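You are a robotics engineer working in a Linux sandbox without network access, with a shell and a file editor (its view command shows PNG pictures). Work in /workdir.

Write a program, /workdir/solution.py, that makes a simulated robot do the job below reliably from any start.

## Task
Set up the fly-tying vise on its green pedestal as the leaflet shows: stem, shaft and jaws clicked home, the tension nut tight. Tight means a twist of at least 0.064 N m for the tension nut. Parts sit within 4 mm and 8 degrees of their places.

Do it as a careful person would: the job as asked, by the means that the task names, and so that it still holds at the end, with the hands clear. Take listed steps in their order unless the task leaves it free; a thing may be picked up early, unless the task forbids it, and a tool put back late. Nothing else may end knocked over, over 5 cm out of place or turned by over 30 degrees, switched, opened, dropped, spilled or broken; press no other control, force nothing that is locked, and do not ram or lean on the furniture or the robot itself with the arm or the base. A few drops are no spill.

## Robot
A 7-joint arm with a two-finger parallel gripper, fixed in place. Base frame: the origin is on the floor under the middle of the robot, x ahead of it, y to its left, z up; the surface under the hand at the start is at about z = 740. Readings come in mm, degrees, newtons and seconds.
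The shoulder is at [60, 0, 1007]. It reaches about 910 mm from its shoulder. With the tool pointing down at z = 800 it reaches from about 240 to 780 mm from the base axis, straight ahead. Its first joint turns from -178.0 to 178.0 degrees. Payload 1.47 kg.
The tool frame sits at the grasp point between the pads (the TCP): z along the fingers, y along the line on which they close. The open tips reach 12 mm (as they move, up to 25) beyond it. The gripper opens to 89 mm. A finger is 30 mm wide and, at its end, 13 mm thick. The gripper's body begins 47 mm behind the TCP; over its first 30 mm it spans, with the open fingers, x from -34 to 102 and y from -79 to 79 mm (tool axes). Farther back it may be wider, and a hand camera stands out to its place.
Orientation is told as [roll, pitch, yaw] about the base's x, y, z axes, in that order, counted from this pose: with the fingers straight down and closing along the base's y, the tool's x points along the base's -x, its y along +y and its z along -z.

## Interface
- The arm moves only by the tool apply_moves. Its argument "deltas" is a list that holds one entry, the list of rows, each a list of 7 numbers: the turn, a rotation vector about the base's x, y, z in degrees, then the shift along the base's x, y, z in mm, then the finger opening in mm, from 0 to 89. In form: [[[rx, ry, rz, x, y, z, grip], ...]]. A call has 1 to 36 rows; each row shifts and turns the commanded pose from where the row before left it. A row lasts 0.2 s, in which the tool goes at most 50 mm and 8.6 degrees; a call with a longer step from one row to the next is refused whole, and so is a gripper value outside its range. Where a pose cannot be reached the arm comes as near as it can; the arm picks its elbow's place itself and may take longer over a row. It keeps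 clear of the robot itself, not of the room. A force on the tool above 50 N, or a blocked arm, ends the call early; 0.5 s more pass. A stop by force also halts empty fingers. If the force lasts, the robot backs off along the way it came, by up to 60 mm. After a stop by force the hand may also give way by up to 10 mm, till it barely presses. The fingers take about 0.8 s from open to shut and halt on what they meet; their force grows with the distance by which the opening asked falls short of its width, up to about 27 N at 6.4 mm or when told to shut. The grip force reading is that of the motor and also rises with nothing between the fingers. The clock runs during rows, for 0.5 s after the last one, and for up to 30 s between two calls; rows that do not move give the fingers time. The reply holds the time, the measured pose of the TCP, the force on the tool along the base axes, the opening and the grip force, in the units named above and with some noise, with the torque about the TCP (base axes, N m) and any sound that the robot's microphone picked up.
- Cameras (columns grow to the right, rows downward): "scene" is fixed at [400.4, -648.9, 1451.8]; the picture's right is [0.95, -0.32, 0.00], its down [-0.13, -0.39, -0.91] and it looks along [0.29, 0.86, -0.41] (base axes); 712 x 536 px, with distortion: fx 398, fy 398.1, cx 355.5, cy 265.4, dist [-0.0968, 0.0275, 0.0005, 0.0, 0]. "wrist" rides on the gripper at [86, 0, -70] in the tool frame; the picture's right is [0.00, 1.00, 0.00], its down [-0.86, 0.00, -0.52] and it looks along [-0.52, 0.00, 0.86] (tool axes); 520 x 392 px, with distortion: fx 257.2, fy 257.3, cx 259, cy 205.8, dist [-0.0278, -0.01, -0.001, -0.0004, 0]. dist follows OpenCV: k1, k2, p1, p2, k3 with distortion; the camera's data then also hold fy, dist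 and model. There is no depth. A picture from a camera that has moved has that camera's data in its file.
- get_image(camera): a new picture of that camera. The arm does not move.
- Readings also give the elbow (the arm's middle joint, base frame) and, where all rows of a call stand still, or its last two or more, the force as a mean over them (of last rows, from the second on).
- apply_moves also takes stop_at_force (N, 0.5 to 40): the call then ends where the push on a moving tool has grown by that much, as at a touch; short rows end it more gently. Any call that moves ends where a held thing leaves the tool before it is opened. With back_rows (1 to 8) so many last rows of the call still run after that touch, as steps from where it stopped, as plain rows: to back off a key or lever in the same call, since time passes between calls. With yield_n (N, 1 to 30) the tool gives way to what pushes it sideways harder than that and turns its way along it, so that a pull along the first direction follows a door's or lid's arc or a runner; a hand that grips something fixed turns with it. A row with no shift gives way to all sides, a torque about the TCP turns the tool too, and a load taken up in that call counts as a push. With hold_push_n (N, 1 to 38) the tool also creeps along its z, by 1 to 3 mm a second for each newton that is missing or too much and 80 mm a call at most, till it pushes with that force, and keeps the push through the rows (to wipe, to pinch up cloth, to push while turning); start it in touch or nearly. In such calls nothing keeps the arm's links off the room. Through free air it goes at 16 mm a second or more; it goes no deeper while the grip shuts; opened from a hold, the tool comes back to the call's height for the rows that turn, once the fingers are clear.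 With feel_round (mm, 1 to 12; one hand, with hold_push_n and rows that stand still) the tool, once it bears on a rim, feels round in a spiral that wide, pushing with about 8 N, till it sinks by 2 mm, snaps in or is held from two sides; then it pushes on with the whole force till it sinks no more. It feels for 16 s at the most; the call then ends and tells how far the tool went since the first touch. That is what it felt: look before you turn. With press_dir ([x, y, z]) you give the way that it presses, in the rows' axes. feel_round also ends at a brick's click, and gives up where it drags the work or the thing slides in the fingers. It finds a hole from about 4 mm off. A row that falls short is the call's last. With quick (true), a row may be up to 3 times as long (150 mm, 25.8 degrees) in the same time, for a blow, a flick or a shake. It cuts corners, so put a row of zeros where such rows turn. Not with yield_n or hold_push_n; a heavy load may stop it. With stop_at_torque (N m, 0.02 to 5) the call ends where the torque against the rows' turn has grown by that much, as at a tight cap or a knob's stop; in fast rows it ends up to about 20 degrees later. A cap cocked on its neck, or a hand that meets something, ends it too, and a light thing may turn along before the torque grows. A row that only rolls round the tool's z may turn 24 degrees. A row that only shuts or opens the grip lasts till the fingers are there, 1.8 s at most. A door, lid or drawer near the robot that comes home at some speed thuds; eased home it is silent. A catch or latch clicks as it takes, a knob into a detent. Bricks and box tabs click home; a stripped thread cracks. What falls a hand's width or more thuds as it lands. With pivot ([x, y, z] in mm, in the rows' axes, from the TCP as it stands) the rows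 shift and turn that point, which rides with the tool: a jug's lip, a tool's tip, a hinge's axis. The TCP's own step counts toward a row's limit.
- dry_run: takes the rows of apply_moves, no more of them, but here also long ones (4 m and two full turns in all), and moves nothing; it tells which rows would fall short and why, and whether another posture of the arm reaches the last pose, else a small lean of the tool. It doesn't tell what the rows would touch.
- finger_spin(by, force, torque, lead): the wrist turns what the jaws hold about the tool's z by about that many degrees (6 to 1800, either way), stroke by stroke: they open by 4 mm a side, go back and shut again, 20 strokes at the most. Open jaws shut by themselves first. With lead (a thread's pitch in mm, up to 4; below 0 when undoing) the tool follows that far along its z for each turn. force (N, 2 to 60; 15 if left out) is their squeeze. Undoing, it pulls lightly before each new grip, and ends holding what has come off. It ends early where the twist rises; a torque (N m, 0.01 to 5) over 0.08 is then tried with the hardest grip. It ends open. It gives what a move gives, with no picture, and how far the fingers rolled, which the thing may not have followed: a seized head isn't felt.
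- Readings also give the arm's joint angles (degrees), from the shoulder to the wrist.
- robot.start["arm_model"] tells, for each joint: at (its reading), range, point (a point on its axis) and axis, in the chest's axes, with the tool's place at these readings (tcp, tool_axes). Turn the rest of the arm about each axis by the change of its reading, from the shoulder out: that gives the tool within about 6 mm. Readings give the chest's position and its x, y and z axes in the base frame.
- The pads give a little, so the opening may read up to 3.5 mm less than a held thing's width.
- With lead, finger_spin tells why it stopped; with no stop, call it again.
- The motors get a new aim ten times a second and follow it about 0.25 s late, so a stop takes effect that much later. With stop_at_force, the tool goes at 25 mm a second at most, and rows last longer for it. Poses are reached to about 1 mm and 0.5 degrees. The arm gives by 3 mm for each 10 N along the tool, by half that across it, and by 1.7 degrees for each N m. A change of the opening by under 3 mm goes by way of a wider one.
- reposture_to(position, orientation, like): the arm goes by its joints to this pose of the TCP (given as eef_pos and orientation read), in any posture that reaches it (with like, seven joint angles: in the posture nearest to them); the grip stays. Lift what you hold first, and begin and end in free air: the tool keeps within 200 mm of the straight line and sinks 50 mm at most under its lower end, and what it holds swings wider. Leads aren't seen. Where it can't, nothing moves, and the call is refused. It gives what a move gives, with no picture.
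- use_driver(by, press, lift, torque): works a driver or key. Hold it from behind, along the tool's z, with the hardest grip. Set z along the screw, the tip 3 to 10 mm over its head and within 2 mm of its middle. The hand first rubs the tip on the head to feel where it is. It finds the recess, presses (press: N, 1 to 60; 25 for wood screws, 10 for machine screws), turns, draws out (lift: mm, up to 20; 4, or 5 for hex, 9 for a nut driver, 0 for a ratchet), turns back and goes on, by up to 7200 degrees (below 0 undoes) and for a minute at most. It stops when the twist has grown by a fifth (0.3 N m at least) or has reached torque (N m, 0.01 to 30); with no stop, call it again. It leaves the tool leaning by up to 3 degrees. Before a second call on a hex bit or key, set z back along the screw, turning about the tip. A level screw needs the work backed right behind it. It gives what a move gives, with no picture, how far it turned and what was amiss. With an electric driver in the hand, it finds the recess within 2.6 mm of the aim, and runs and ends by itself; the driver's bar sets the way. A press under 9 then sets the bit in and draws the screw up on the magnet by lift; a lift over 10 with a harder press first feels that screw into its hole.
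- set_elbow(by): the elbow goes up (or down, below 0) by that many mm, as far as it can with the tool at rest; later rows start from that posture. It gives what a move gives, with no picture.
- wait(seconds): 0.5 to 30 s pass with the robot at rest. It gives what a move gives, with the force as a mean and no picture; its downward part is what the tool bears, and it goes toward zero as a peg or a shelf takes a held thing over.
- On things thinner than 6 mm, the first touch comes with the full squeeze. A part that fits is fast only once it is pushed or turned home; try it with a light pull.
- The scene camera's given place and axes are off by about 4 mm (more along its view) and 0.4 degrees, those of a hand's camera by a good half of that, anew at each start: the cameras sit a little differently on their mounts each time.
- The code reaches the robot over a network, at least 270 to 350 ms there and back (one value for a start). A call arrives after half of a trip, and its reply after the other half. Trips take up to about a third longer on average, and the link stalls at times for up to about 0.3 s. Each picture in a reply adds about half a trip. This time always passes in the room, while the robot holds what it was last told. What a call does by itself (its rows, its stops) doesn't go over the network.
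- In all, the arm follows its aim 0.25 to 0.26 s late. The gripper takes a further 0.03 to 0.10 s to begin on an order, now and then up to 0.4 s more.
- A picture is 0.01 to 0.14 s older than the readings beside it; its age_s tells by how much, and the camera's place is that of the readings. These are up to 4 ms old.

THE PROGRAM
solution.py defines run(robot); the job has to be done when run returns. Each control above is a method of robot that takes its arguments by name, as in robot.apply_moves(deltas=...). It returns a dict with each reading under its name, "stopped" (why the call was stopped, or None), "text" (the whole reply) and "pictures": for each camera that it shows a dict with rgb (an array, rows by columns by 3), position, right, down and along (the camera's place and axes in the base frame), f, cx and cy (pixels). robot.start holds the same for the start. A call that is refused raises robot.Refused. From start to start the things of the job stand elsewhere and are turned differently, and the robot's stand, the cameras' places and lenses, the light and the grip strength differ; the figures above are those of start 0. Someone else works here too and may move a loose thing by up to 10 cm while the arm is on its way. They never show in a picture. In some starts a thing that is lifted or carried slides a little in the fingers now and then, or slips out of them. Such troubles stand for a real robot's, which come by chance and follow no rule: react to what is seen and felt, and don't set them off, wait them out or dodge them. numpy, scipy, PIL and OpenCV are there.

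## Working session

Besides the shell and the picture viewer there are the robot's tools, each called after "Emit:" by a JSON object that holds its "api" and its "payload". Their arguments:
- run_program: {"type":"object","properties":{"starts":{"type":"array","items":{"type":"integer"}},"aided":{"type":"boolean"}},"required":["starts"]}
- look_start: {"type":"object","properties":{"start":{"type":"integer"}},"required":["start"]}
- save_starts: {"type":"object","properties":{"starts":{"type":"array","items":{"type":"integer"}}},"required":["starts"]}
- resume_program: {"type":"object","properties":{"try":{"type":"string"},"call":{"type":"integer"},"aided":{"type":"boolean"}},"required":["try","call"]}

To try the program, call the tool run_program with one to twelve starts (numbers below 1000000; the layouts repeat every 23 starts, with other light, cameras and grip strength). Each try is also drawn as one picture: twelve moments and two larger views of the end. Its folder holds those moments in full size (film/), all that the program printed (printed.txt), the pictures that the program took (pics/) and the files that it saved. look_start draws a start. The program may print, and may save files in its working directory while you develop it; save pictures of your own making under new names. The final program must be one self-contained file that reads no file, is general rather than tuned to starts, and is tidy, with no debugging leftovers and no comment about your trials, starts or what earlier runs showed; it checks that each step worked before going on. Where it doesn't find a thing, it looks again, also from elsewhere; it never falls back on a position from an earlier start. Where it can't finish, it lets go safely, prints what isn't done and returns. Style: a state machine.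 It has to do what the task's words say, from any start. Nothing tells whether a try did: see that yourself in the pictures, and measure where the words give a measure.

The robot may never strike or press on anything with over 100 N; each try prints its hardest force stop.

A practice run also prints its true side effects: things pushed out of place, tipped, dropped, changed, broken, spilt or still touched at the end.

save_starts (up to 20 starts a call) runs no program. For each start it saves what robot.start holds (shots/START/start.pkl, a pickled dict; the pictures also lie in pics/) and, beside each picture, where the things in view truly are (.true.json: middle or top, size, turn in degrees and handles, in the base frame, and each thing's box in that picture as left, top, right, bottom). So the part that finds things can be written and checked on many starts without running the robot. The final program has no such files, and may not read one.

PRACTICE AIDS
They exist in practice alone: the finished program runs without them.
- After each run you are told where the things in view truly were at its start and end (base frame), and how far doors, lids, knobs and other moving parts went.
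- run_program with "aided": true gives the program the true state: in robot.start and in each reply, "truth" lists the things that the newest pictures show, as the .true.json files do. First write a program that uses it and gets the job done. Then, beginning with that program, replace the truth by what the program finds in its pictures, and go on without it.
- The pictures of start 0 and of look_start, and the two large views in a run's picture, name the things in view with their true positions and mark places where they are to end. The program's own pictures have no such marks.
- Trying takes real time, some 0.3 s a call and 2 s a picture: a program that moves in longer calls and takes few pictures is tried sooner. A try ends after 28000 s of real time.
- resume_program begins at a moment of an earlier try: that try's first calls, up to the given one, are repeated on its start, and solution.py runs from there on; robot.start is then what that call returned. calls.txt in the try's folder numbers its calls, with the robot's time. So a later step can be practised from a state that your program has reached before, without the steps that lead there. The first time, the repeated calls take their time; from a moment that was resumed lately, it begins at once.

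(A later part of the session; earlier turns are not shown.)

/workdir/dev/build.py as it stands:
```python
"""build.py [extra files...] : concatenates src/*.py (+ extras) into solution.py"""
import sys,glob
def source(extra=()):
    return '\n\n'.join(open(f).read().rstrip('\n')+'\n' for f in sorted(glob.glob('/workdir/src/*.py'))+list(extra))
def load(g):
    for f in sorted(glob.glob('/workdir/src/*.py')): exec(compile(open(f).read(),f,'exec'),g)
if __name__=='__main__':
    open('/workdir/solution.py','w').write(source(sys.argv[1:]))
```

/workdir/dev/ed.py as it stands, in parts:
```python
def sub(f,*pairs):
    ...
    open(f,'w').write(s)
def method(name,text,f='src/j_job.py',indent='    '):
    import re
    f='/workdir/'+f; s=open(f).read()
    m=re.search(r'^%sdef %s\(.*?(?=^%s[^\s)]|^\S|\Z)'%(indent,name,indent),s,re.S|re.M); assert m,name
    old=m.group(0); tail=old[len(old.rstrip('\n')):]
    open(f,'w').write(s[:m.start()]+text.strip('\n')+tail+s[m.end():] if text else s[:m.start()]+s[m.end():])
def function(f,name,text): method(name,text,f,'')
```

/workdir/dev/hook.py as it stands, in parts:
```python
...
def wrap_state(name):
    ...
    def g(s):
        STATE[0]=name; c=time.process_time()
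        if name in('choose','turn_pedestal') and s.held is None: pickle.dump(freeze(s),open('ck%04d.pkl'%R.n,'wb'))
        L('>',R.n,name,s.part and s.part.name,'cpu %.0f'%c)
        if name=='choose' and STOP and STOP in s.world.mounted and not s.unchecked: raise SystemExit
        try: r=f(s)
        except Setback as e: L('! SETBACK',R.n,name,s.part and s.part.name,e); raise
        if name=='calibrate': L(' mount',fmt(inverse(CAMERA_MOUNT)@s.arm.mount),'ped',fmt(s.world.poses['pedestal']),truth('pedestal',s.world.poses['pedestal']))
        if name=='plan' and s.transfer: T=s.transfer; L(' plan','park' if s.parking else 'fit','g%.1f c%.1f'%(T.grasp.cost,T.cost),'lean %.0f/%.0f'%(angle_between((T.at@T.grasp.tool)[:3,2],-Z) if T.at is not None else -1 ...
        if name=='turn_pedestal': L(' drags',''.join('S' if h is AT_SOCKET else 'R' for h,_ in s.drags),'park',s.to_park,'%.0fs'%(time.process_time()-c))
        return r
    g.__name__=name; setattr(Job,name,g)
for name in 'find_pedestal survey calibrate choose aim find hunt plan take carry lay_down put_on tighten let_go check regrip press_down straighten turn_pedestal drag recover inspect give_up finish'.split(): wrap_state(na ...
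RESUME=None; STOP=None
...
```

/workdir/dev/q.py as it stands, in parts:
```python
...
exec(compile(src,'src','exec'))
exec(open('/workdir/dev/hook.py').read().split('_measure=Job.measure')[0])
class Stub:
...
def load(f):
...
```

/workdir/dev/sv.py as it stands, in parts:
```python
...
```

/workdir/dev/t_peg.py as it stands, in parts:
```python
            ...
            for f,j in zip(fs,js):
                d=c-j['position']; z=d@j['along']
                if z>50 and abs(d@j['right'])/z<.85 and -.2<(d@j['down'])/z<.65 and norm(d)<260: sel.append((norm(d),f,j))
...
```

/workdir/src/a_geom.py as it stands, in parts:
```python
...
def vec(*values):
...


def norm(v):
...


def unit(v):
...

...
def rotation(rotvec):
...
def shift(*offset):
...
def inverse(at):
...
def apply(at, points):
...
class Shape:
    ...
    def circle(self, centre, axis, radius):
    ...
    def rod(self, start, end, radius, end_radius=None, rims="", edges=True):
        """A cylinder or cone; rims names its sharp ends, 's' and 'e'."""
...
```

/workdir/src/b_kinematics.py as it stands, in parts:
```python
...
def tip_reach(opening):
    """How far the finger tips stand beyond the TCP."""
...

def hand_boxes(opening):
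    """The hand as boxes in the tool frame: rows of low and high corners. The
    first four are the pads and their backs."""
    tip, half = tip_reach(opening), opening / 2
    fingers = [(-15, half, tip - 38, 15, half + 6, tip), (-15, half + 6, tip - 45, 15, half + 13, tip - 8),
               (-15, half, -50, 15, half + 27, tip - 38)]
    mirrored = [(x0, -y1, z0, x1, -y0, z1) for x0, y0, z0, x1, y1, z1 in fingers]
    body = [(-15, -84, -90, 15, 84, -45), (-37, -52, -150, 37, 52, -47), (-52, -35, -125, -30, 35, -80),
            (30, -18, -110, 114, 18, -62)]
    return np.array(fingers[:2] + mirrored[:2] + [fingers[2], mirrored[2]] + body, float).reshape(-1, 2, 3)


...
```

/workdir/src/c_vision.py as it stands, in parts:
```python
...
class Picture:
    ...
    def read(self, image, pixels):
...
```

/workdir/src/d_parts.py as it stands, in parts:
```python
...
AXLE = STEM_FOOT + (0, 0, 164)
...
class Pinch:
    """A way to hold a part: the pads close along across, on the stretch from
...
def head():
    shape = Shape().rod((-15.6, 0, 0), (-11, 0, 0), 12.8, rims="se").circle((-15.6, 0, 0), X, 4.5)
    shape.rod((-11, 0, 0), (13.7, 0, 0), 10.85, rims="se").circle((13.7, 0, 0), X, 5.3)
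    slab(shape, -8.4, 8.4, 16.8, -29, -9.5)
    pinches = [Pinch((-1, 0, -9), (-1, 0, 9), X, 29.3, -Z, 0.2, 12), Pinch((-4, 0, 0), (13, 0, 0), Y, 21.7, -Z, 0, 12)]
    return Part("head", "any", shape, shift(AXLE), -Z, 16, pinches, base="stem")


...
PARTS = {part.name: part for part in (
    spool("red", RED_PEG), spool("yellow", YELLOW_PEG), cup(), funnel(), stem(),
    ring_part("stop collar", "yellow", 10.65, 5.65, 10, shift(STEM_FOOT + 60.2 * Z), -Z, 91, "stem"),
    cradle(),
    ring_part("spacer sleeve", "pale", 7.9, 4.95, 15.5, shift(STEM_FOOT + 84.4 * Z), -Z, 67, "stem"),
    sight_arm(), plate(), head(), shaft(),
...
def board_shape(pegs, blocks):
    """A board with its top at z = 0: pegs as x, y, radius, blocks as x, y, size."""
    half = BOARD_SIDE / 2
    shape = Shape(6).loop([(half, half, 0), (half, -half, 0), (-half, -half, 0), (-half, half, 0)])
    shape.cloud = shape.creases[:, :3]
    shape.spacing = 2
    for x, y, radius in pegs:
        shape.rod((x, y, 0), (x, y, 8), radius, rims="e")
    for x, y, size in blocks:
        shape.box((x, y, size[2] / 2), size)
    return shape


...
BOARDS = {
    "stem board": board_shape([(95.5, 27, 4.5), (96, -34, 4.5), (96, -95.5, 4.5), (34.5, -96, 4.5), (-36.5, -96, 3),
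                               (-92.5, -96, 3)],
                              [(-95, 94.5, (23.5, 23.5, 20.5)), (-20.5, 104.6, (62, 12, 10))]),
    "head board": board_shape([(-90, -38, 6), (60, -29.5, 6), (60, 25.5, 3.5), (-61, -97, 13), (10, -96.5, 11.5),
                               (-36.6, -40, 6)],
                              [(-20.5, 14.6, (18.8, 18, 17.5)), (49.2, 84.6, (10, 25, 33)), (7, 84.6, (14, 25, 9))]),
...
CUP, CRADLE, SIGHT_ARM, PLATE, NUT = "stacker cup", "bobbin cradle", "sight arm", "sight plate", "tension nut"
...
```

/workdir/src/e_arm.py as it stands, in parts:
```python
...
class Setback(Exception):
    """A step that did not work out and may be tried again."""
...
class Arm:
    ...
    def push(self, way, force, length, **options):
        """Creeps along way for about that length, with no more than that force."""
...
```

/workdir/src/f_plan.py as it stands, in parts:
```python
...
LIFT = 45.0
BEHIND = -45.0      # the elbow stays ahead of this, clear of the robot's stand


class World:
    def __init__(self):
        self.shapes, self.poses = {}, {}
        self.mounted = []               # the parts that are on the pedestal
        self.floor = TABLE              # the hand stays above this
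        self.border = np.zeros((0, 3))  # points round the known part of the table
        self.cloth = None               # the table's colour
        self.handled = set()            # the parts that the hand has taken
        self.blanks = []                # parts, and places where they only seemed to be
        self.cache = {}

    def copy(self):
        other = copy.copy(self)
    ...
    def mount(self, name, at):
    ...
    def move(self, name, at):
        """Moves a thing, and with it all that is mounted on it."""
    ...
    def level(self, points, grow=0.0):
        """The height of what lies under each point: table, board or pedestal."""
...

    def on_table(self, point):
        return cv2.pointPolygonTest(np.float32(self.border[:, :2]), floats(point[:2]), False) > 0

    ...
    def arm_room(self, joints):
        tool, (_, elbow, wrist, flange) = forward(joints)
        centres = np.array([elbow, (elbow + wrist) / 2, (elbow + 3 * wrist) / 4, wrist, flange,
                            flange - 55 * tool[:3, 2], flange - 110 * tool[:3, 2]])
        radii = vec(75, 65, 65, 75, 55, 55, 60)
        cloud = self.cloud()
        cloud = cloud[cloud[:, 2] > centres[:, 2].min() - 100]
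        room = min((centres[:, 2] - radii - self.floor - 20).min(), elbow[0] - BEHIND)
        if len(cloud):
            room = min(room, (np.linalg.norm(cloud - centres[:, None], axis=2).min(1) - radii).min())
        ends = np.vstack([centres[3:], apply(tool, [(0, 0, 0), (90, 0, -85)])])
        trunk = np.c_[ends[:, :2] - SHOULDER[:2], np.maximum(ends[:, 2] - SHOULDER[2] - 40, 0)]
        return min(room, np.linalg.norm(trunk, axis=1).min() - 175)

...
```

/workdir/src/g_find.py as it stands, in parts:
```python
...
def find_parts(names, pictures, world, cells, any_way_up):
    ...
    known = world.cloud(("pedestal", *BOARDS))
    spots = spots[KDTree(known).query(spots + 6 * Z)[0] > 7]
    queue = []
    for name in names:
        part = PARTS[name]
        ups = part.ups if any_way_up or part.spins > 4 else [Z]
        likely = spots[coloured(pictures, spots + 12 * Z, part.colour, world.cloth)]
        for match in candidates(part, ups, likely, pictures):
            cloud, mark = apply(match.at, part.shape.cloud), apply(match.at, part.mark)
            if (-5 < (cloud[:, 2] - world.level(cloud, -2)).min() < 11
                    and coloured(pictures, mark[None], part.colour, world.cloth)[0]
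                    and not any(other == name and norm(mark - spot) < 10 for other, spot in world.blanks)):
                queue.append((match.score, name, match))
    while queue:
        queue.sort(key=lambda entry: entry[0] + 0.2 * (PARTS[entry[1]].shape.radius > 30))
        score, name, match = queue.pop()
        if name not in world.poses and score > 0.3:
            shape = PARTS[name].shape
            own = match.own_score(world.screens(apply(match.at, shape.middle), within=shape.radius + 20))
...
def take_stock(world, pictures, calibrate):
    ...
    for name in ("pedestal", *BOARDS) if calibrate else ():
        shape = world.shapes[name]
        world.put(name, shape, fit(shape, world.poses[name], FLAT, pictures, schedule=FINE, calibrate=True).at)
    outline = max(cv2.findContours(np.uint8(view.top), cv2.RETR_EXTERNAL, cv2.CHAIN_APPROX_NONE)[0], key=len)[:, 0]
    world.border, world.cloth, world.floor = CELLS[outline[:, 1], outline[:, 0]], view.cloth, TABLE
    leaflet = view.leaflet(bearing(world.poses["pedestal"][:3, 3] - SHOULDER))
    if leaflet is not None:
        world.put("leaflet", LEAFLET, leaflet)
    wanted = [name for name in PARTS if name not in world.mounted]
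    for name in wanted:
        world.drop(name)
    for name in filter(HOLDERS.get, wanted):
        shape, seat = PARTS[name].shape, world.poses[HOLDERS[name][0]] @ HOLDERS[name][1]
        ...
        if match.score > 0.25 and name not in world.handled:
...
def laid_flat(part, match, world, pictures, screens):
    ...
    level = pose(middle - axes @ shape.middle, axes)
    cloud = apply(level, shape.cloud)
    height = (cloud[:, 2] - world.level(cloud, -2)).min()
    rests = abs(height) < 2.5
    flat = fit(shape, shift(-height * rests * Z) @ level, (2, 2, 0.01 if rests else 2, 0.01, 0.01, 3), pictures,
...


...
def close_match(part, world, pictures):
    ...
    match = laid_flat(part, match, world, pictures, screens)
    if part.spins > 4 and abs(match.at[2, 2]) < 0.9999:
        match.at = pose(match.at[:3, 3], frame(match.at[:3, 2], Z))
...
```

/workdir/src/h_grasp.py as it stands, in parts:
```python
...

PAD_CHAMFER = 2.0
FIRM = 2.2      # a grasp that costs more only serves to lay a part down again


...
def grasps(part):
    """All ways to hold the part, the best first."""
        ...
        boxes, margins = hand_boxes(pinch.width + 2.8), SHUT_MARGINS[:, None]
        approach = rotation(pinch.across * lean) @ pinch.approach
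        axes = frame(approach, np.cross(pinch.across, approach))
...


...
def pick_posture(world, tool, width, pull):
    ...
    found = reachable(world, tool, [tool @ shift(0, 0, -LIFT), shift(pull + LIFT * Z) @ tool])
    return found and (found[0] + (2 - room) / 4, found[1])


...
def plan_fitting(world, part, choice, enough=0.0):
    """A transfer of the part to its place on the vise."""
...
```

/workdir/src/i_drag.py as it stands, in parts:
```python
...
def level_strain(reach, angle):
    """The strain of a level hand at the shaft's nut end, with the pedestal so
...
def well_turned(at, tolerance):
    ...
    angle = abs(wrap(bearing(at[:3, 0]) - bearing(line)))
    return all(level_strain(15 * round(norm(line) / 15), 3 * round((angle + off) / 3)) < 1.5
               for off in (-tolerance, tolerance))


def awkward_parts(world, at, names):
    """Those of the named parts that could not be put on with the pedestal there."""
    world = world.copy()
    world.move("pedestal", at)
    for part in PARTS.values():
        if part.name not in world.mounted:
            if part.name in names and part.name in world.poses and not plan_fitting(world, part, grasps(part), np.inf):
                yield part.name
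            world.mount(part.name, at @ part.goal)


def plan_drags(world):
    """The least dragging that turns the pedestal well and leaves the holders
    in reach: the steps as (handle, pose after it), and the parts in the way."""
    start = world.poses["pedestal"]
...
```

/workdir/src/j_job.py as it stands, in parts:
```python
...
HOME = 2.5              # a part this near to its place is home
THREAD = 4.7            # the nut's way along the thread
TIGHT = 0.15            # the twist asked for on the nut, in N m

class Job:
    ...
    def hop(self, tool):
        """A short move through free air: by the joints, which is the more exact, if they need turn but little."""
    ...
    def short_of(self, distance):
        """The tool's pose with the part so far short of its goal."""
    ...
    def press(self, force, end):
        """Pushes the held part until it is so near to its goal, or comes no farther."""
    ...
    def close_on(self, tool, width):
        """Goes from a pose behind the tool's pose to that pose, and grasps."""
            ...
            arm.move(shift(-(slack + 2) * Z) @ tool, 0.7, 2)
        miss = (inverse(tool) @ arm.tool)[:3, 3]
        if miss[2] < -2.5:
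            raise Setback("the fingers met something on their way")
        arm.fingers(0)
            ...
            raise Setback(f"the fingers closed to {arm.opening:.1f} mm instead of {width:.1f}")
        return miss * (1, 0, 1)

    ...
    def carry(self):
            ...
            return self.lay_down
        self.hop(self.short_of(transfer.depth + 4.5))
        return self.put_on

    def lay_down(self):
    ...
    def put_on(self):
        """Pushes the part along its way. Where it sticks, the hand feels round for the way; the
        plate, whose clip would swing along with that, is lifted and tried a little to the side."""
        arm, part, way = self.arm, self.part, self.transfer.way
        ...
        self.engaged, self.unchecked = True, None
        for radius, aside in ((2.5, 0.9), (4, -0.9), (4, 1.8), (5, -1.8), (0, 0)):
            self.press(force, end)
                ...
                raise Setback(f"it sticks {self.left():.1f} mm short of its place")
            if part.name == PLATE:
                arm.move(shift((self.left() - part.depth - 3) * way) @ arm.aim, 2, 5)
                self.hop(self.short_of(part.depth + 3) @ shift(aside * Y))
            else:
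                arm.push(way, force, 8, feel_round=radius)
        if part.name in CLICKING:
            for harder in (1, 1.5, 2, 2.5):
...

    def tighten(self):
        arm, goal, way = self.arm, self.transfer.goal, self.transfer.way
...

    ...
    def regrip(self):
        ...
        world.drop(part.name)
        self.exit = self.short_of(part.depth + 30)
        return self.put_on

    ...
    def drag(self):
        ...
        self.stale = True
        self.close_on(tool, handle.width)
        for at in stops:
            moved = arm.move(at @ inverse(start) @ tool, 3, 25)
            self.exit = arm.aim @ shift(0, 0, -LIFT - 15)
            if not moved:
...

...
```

View /workdir/dev/v.png

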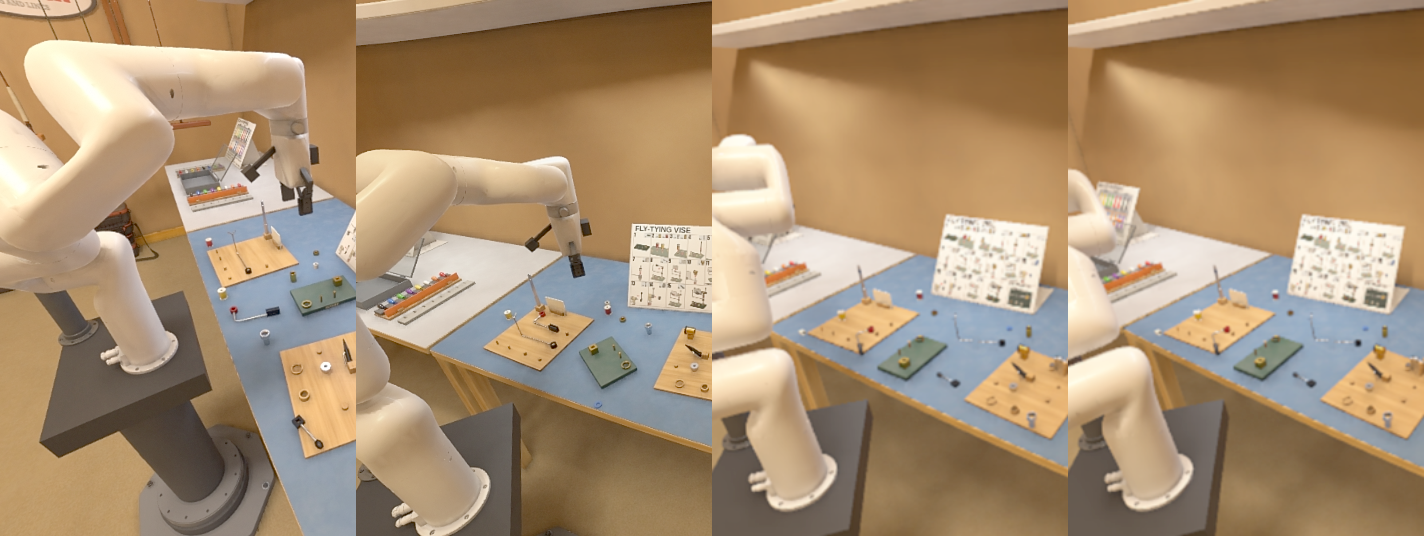

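```bash
cd /workdir/dev; cat > /tmp/a.py <<'E'
exec(open('q.py').read())
def rayof(run,p):
    j=json.load(open('/workdir/runs/%s/pics/000_scene.json'%run))
    K=np.array([[j['f'],0,j['cx']],[0,j['fy'],j['cy']],[0,0,1]])
    return vec(*j['position']),np.c_[j['right'],j['down'],j['along']]@np.r_[cv2.undistortPoints(np.float64([[p]]),K,np.array(j['dist']))[0,0],1]
for run,p in (('041_start2',(80,330)),('041_start2',(143,354)),('042_start8',(118,371)),('042_start8',(170,410)),('041_start2',(54,297))):
    o,r=rayof(run,p); print(run,p,o+r*(745-o[2])/r[2])
im=cv2.imread('/workdir/runs/042_start8/pics/000_scene.png'); j=json.load(open('/workdir/runs/042_start8/pics/000_scene.json'))
K=np.array([[j['f'],0,j['cx']],[0,j['fy'],j['cy']],[0,0,1]]); A=np.c_[j['right'],j['down'],j['along']]
for xy,col in (((-125,150),(0,255,0)),((60,0),(255,0,0))):
  for z in range(740,1600,100):
    u=cv2.projectPoints(((vec(*xy,z)-j['position'])@A)[None],np.zeros(3),np.zeros(3),K,np.array(j['dist']))[0].ravel(); cv2.circle(im,(int(u[0]),int(u[1])),2,col,-1); cv2.putText(im,str(z),(int(u[0])+3,int(u[1])),0,.3,col)
cv2.imwrite('v.png',cv2.resize((255*(im[:,:300]/255.)**.6).astype('uint8'),None,fx=1.5,fy=1.5))
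E
OMP_NUM_THREADS=1 python /tmp/a.py
```

```text
041_start2 (80, 330) [-96.78 178.42 745.  ]
041_start2 (143, 354) [ 47.64  -0.17 745.  ]
042_start8 (118, 371) [-127.83  150.03  745.  ]
042_start8 (170, 410) [ 52.73  -4.14 745.  ]
041_start2 (54, 297) [-184.62  391.99  745.  ]
```

View /workdir/dev/v.png

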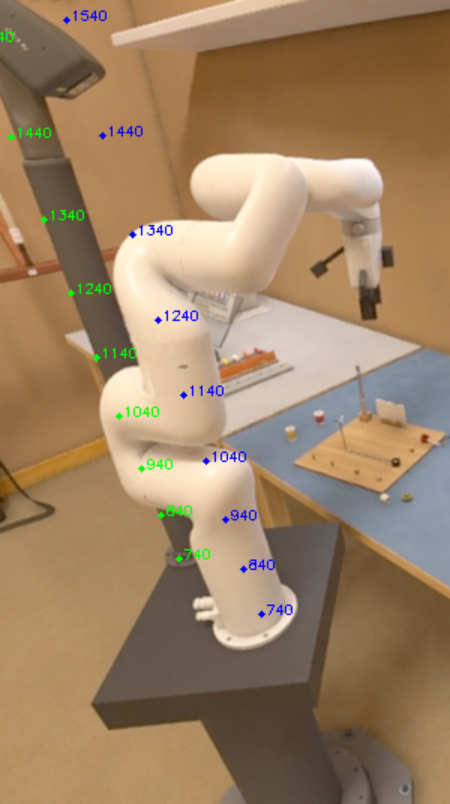

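```bash
cd /workdir/dev; cat wl.py t_d.py t_sim.py; ls worlds | head -30 | tr '\n' ' '
```

```text
from sv import *
def loadworld(s):
    poses,mount,cloth,top=pickle.load(open(f'/workdir/dev/worlds/w{s}.pkl','rb')); w=World()
    T=survey(s)[1]
    for n,at in poses.items():
        sh=PARTS[n].shape if n in PARTS else {**BOARDS,'pedestal':PEDESTAL,'leaflet':LEAFLET}[n]
        w.put(n,sh,at)
    for n,(b,seat,_) in HOLDERS.items(): w.put(n,PARTS[n].shape,w.poses[b]@seat)
    from truth import TN
    for n,p in PARTS.items():
        if n in HOLDERS: continue
        at=w.poses[n].copy(); c=apply(at,p.shape.middle); t=min(find(T,TN[n]),key=lambda t:norm(c-t['centre']))
        if t['tilt']==0 and p.spins>4: at[:3,:3]=np.eye(3); at[:3,3]=vec(*t['centre'])-p.shape.middle
        cl=apply(at,p.shape.cloud); low=(cl[:,2]-w.level(cl,-1)).min()
        if low<3: at[2,3]-=low
        w.put(n,p.shape,at)
    c=max(cv2.findContours(np.uint8(top),cv2.RETR_EXTERNAL,cv2.CHAIN_APPROX_NONE)[0],key=len)[:,0]; w.border=CELLS[c[:,1],c[:,0]]
    return w
from wl import *
import sys,collections
np.set_printoptions(suppress=True,precision=1,linewidth=200)
def why(w,tool,width):
    if tool[2,2]>.02 or abs(tool[2,1])>.6: return 'dir'
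    if not len(postures(tool)): return 'ik'
    for b in (0,12,28,45):
        t=tool@shift(0,0,-b)
        if w.hand_room(t,width+9)<0:
            for n in w.poses:
                v=w.copy(); v.drop(n)
                if v.hand_room(t,width+9)>=0: return 'hit '+n
            return 'floor/many'
    if not w.posture(tool): return 'arm'
    return 'ok' if pick_posture(w,tool,width,np.zeros(3)) else 'line'
for s,n in ((9,'red spool'),(13,'shaft'),(14,'shaft'),(16,'washer')):
    w=loadworld(s); p=PARTS[n]; C=collections.defaultdict(collections.Counter); at=w.poses[n]
    print(s,n,at[:3,3],'x rel bearing',wrap(bearing(at[:3,0])-bearing(at[:3,3]-SHOULDER)))
    for g in grasps(p):
        for t in p.twins:
            tool=at@t@g.tool; r=why(w,tool,g.width)
            if r not in('dir','ik'): C[round(angle_between(tool[:3,2],-Z))][r]+=1
    for k in sorted(C): print('  ',k,dict(C[k]))
from wl import *
import sys
def desc(T):
    tool=T.at@T.grasp.tool; return 'g%.1f c%.1f l%.0f/%.0f%s'%(T.grasp.cost,T.cost,angle_between(tool[:3,2],-Z),angle_between((T.goal@T.grasp.tool)[:3,2],-Z),' s%d'%T.short if T.short else '')
def park(w,n,avoid,out):
    t=time.time();T=plan_parking(w,PARTS[n],avoid); out.append('PARK %s %s %.0fs'%(n,desc(T) if T else 'FAIL',time.time()-t))
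    if T: w.put(n,PARTS[n].shape,T.goal)
for s in map(int,sys.argv[1:]):
    w=loadworld(s); out=[]; t0=time.time()
    for n,p in PARTS.items():
        if n=='stem':
            t=time.time(); D=plan_drags(w)
            if D is None: out.append('NO DRAG PLAN %.0fs'%(time.time()-t))
            else:
                steps,block=D; at=steps[-1][1] if steps else w.poses['pedestal']; line=at[:3,3]-SHOULDER
                out.append('DRAG %s ->r%.0f a%.0f %.0fs'%(''.join('S' if h is AT_SOCKET else 'R' for h,_ in steps),norm(line[:2]),wrap(bearing(at[:3,0])-bearing(line)),time.time()-t))
                for b in block: park(w,b,[w.poses['pedestal']]+[a for _,a in steps],out)
                w.move_pedestal(at)
            for b in list(awkward_parts(w,w.poses['pedestal'],[m for m in PARTS if m not in HOLDERS])): park(w,b,[w.poses['pedestal']],out)
        t=time.time(); T=plan_fitting(w,p)
        if not T and not can_take(w,p):
            b=blocker(w,p); out.append('blocker %s %.0fs'%(b,time.time()-t))
            if b: park(w,b,[w.poses['pedestal']],out); T=plan_fitting(w,p)
        if not T:
            park(w,n,[w.poses['pedestal']],out); T=plan_fitting(w,p)
        if not T or T.cost>1.5 or time.time()-t>5 or '-v' in sys.argv[0] or s==1: out.append('%s %s %.0fs'%(n,desc(T) if T else 'FAIL',time.time()-t))
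        w.mount(n,w.goal(p)[0])
    print(s,'%.0fs'%(time.time()-t0),' | '.join(out),flush=True)
w0.pkl w1.pkl w10.pkl w11.pkl w12.pkl w13.pkl w14.pkl w15.pkl w16.pkl w17.pkl w18.pkl w19.pkl w2.pkl w20.pkl w21.pkl w22.pkl w3.pkl w4.pkl w5.pkl w6.pkl w7.pkl w8.pkl w9.pkl 
```

```bash
cd /workdir/dev; cat > /tmp/e4.py <<'E'
exec(open('/workdir/dev/ed.py').read())
sub('src/d_parts.py',
'pegs as x, y, radius, blocks','pegs as x, y, radius, height, blocks',
'''    for x, y, radius in pegs:
        shape.rod((x, y, 0), (x, y, 8), radius, rims="e")''','''    for x, y, radius, height in pegs:
        shape.rod((x, y, 0), (x, y, height), radius, rims="e")''',
'''board_shape([(95.5, 27, 4.5), (96, -34, 4.5), (96, -95.5, 4.5), (34.5, -96, 4.5), (-36.5, -96, 3),
                               (-92.5, -96, 3)],''','''board_shape([(95.5, 25, 4.5, 11.5), (95.5, -35, 4.5, 11.5), (95.5, -94.5, 4.5, 9),
                               (34, -94.5, 4.5, 12), (-36, -95.5, 2.6, 13), (-90.5, -95.5, 2.6, 13)],''',
'''board_shape([(-90, -38, 6), (60, -29.5, 6), (60, 25.5, 3.5), (-61, -97, 13), (10, -96.5, 11.5),
                               (-36.6, -40, 6)],''','''board_shape([(-90.5, -39.5, 6, 8.5), (59.5, -30, 6, 9), (60, 25, 4, 7), (-61, -98, 12.6, 6),
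                               (9.7, -96.5, 11.2, 11), (-36.3, -39.6, 6, 8)],''',
'Pinch((-4, 0, 0), (13, 0, 0), Y, 21.7, -Z, 0, 12)]','Pinch((1, 0, 0), (13.7, 0, 0), Y, 21.7, -Z, 0, 12)]')
sub('src/h_grasp.py',
'''        approach = rotation(pinch.across * lean)''','''        boxes[:4, :, 0] += (-PAD_SLACK, PAD_SLACK)
        approach = rotation(pinch.across * lean)''',
'PAD_CHAMFER = 2.0\n','PAD_CHAMFER = 2.0\nPAD_SLACK = 2.0     # the pads keep so far clear of whatever stands out beside them\n',
'FIRM = 2.2      #','FIRM = 2.2          #',
'''    return found and (found[0] + (2 - room) / 4, found[1])''','''    tips = finger_tips(tool, width)
    doubt = sum(max(0, 3 - cdist(tips, other).min(1).mean() / 4) for other in world.misses)
    return found and (found[0] + (2 - room) / 4 + doubt, found[1])''')
sub('src/b_kinematics.py','''def hand_boxes(opening):''','''def finger_tips(tool, opening):
    """The corners of the pads' ends."""
    return apply(tool, [(x, y * opening / 2, tip_reach(opening)) for x in (-15, 15) for y in (-1, 1)])


def hand_boxes(opening):''')
sub('src/f_plan.py',
'''BEHIND = -45.0      # the elbow stays ahead of this, clear of the robot's stand
''','''BEHIND = -45.0              # the elbow stays ahead of this
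MAST = vec(-105, 170)       # the camera mast on the robot's stand
''',
'''        self.cache = {}

    def copy(self):''','''        self.misses = []                # where the finger tips were in grasps that failed
        self.cache = {}

    def copy(self):''',
'''        if len(cloud):
            room = min(room, (np''','''        room = min(room, (np.linalg.norm(centres[:, :2] - MAST, axis=1) - vec(110, 120, *[135] * 5)).min())
        if len(cloud):
            room = min(room, (np''',
'''    def on_table(self, point):''','''    def height(self, shape, at):
        """How far a thing's lowest point is above what lies under it."""
        cloud = apply(at, shape.cloud)
        return (cloud[:, 2] - self.level(cloud, -2)).min()

    def on_table(self, point):''')
sub('src/g_find.py',
'''            cloud, mark = apply(match.at, part.shape.cloud), apply(match.at, part.mark)
            if (-5 < (cloud[:, 2] - world.level(cloud, -2)).min() < 11
''','''            mark = apply(match.at, part.mark)
            if (-5 < world.height(part.shape, match.at) < 11
''',
'''    wanted = [name for name in PARTS if name not in world.mounted]
''','''    wanted = [name for name, part in PARTS.items() if name not in world.mounted
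              and not (name in world.poses and world.height(part.shape, world.poses[name]) > 30)]
''',
'''    cloud = apply(level, shape.cloud)
    height = (cloud[:, 2] - world.level(cloud, -2)).min()
''','''    height = world.height(shape, level)
''',
'''    if part.spins > 4 and abs(match.at[2, 2]) < 0.9999:''','''    if -3 < (height := world.height(shape, match.at)) < 0:
        match.at = shift(-height * Z) @ match.at
    if part.spins > 4 and abs(match.at[2, 2]) < 0.9999:''')
sub('src/i_drag.py',
'''    return all(level_strain(15 * round(norm(line) / 15), 3 * round((angle + off) / 3)) < 1.5
               for off in (-tolerance, tolerance))''','''    return norm(apply(at, AXLE + 300 * X)[:2] - MAST) > 220 and all(
        level_strain(15 * round(norm(line) / 15), 3 * round((angle + off) / 3)) < 1.5 for off in (-tolerance, tolerance))''')
function('src/i_drag.py','awkward_parts','''
def awkward_parts(world, at, names):
    """Those of the named parts that could not be put on with the pedestal there, or a little nearer to them."""
    world = world.copy()
    world.move("pedestal", at)
    for part in PARTS.values():
        if part.name not in world.mounted:
            if part.name in names and part.name in world.poses:
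                nearer = world.copy()
                nearer.move("pedestal", shift(12 * unit((world.poses[part.name] - at)[:3, 3] * (1, 1, 0))) @ at)
                if not all(plan_fitting(each, part, grasps(part), np.inf) for each in (nearer, world)):
                    yield part.name
            world.mount(part.name, at @ part.goal)
''')
sub('src/j_job.py',
'''        miss = (inverse(tool) @ arm.tool)[:3, 3]
        if miss[2] < -2.5:''','''        miss = (inverse(tool) @ arm.tool)[:3, 3]
        self.world.misses.append(finger_tips(tool, width))
        if miss[2] < -2.5:''',
'''        return miss * (1, 0, 1)''','''        self.world.misses.pop()
        return miss * (1, 0, 1)''',
'''        self.hop(self.short_of(transfer.depth + 4.5))
        return self.put_on
''','''        if self.part.name == PLATE:
            return self.slot_in
        self.hop(self.short_of(transfer.depth + 4.5))
        return self.put_on
''',
'''        """Pushes the part along its way. Where it sticks, the hand feels round for the way; the
        plate, whose clip would swing along with that, is lifted and tried a little to the side."""''',
'''        """Pushes the part along its way. Where it sticks, the hand feels round for the way."""''',
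'for radius, aside in ((2.5, 0.9), (4, -0.9), (4, 1.8), (5, -1.8), (0, 0)):','for radius in (2.5, 4, 4, 5, 0):',
'''            if part.name == PLATE:
                arm.move(shift((self.left() - part.depth - 3) * way) @ arm.aim, 2, 5)
                self.hop(self.short_of(part.depth + 3) @ shift(aside * Y))
            else:
                arm.push(way, force, 8, feel_round=radius)
''','''            arm.push(way, force, 8, feel_round=radius)
''',
'''    def tighten(self):''','''    def slot_in(self):
        """Lowers the plate into its clip, which would swing along if the hand felt round. Seen edge-on,
        the plate may have slid unnoticed; so it is in once it goes well below where the clip's rim was felt."""
        arm, way, rim = self.arm, self.transfer.way, self.part.depth
        self.engaged, self.unchecked = True, None
        for aside in (0, 0.9, -0.9, 3.4, 0, -1.8, 1.8):
            self.hop(self.short_of(rim + 10) @ shift(aside * Y))
            self.press(4, self.transfer.short)
            left = self.left()
            if left < -2 * HOME:
                raise Setback("it went past its place")
            if left < rim - 5:
                return self.let_go
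            rim = max(rim, left)
            arm.move(shift(-(self.part.depth + 6) * way) @ arm.aim, 2, 5)
        raise Setback("it does not go into its clip")

    def tighten(self):''',
'''        self.exit = self.short_of(part.depth + 30)
        return self.put_on''','''        self.exit = self.short_of(part.depth + 30)
        return self.put_on''',
'''            moved = arm.move(at @ inverse(start) @ tool, 3, 25)
''','''            moved = arm.move(shift(EASING * Z) @ at @ inverse(start) @ tool, 3, 30)
''',
'''        self.close_on(tool, handle.width)
''','''        tool = tool @ shift(self.close_on(tool, handle.width) * Z)
''',
'''TIGHT = 0.15 ''','''EASING = 3.0            # the hand rises so much as it drags, which takes weight off the pedestal
TIGHT = 0.15 ''')
sub('dev/hook.py','lay_down put_on tighten','lay_down put_on slot_in tighten',
"if name=='choose' and STOP and STOP in s.world.mounted and not s.unchecked: raise SystemExit",
"if name=='choose' and STOP and (STOP in s.world.mounted or STOP=='turned' and s.turned) and not s.unchecked: raise SystemExit")
E
python /tmp/e4.py && ./res.sh 042_start7/ck0233 turned; grep -n "> .* turn_pedestal\|> .* drag" ../runs/042_start7/log.txt ../runs/042_start4/log.txt | head -30 | grep -E "start7.*(2[0-3][0-9]) |start4.* 2[0-9][0-9] "; ls ../runs/042_start4/ck02*
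```

```text
RESUME='/workdir/runs/042_start7/ck0233.pkl'; STOP='turned'
../runs/042_start7/log.txt:234:> 233 turn_pedestal stem cpu 28
../runs/042_start7/log.txt:236:> 233 drag stem cpu 33
../runs/042_start4/log.txt:282:> 298 turn_pedestal stem cpu 40
../runs/042_start4/log.txt:284:> 298 drag stem cpu 47
../runs/042_start4/ck0212.pkl
../runs/042_start4/ck0237.pkl
../runs/042_start4/ck0252.pkl
../runs/042_start4/ck0282.pkl
../runs/042_start4/ck0298.pkl
```

```bash
cd /workdir; ls; ls src dev; wc -l src/*; cat dev/res.sh; cat dev/v.sh
```

```text
dev
pics
runs
shots
solution.py
src
start0
dev:
base.py
build.py
cal1.npy
dbg.py
dimfit.py
ed.py
fit1.py
fit2.py
fit3.py
fit4.pkl
fit4.py
fit5.py
hook.py
kin.py
leaf.py
lg.sh
lib.py
m_scene0.png
m_scene1.png
m_wrist0.png
m_wrist1.png
mont.py
mont2.py
noise.py
orth.py
q.py
rec.py
res.sh
s.sh
sheet.py
showsurvey.py
src_old
st.py
sv.py
t_a.py
t_b.py
t_board.py
t_c.py
t_d.py
t_dbg.py
t_fix.py
t_g.py
t_green.py
t_ik.py
t_jaw.py
t_l.py
t_m.py
t_mount.py
t_peg.py
t_plan.py
t_r.py
t_sim.py
t_x.py
t_y.py
tab.py
truth.py
v.png
v.sh
v2.png
wl.py
worlds
x_job.py
x_mast.py
x_rep.py
x_run.py
x_survey.py
x_w1.py

src:
a_geom.py
b_kinematics.py
c_vision.py
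d_parts.py
e_arm.py
f_plan.py
g_find.py
h_grasp.py
i_drag.py
j_job.py
   265 src/a_geom.py
   133 src/b_kinematics.py
   261 src/c_vision.py
   254 src/d_parts.py
    92 src/e_arm.py
   235 src/f_plan.py
   265 src/g_find.py
   193 src/h_grasp.py
   107 src/i_drag.py
   659 src/j_job.py
  2464 total
#!/bin/sh
# res.sh [checkpoint [stop]] : dev build
cd /workdir/dev; sed "s|^RESUME=None; STOP=None|RESUME=$( [ -n "$1" ] && [ "$1" != - ] && echo "'/workdir/runs/$1.pkl'" || echo None); STOP=$( [ -n "$2" ] && echo "'$2'" || echo None)|" hook.py > /tmp/hook_built.py; python build.py /tmp/hook_built.py; grep "^RESUME" ../solution.py
#!/bin/sh
# v.sh dir pattern [lines]: log from the first line matching pattern, terse
awk -v pat="$2" '$0 ~ pat {p=1} p' /workdir/runs/$1/log.txt | grep -v "repos.* op [0-9.]* $\|^> .* \(choose\|aim\|plan\|carry\|recover\|take\|find\|let_go\) \|n: 1, grip\|wait\|measure pedestal 0.[5-9]" | sed 's/  */ /g; s/sum: \[0.0, 0.0, 0.0\], //; s/hold_push_n/push/; s/stop_at_force/saf/; s/, grip: 0.0//; s/the tool went since the first touch/went/; s/the commanded pose is now the measured one//; s/the force on the tool changed by as much as was asked/touch/; s/it sank and bears again, or is held from two sides/sank/; s/ t [0-9.]* / /; s/apply //' | cut -c1-${W:-185} | head -${3:-30}
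```

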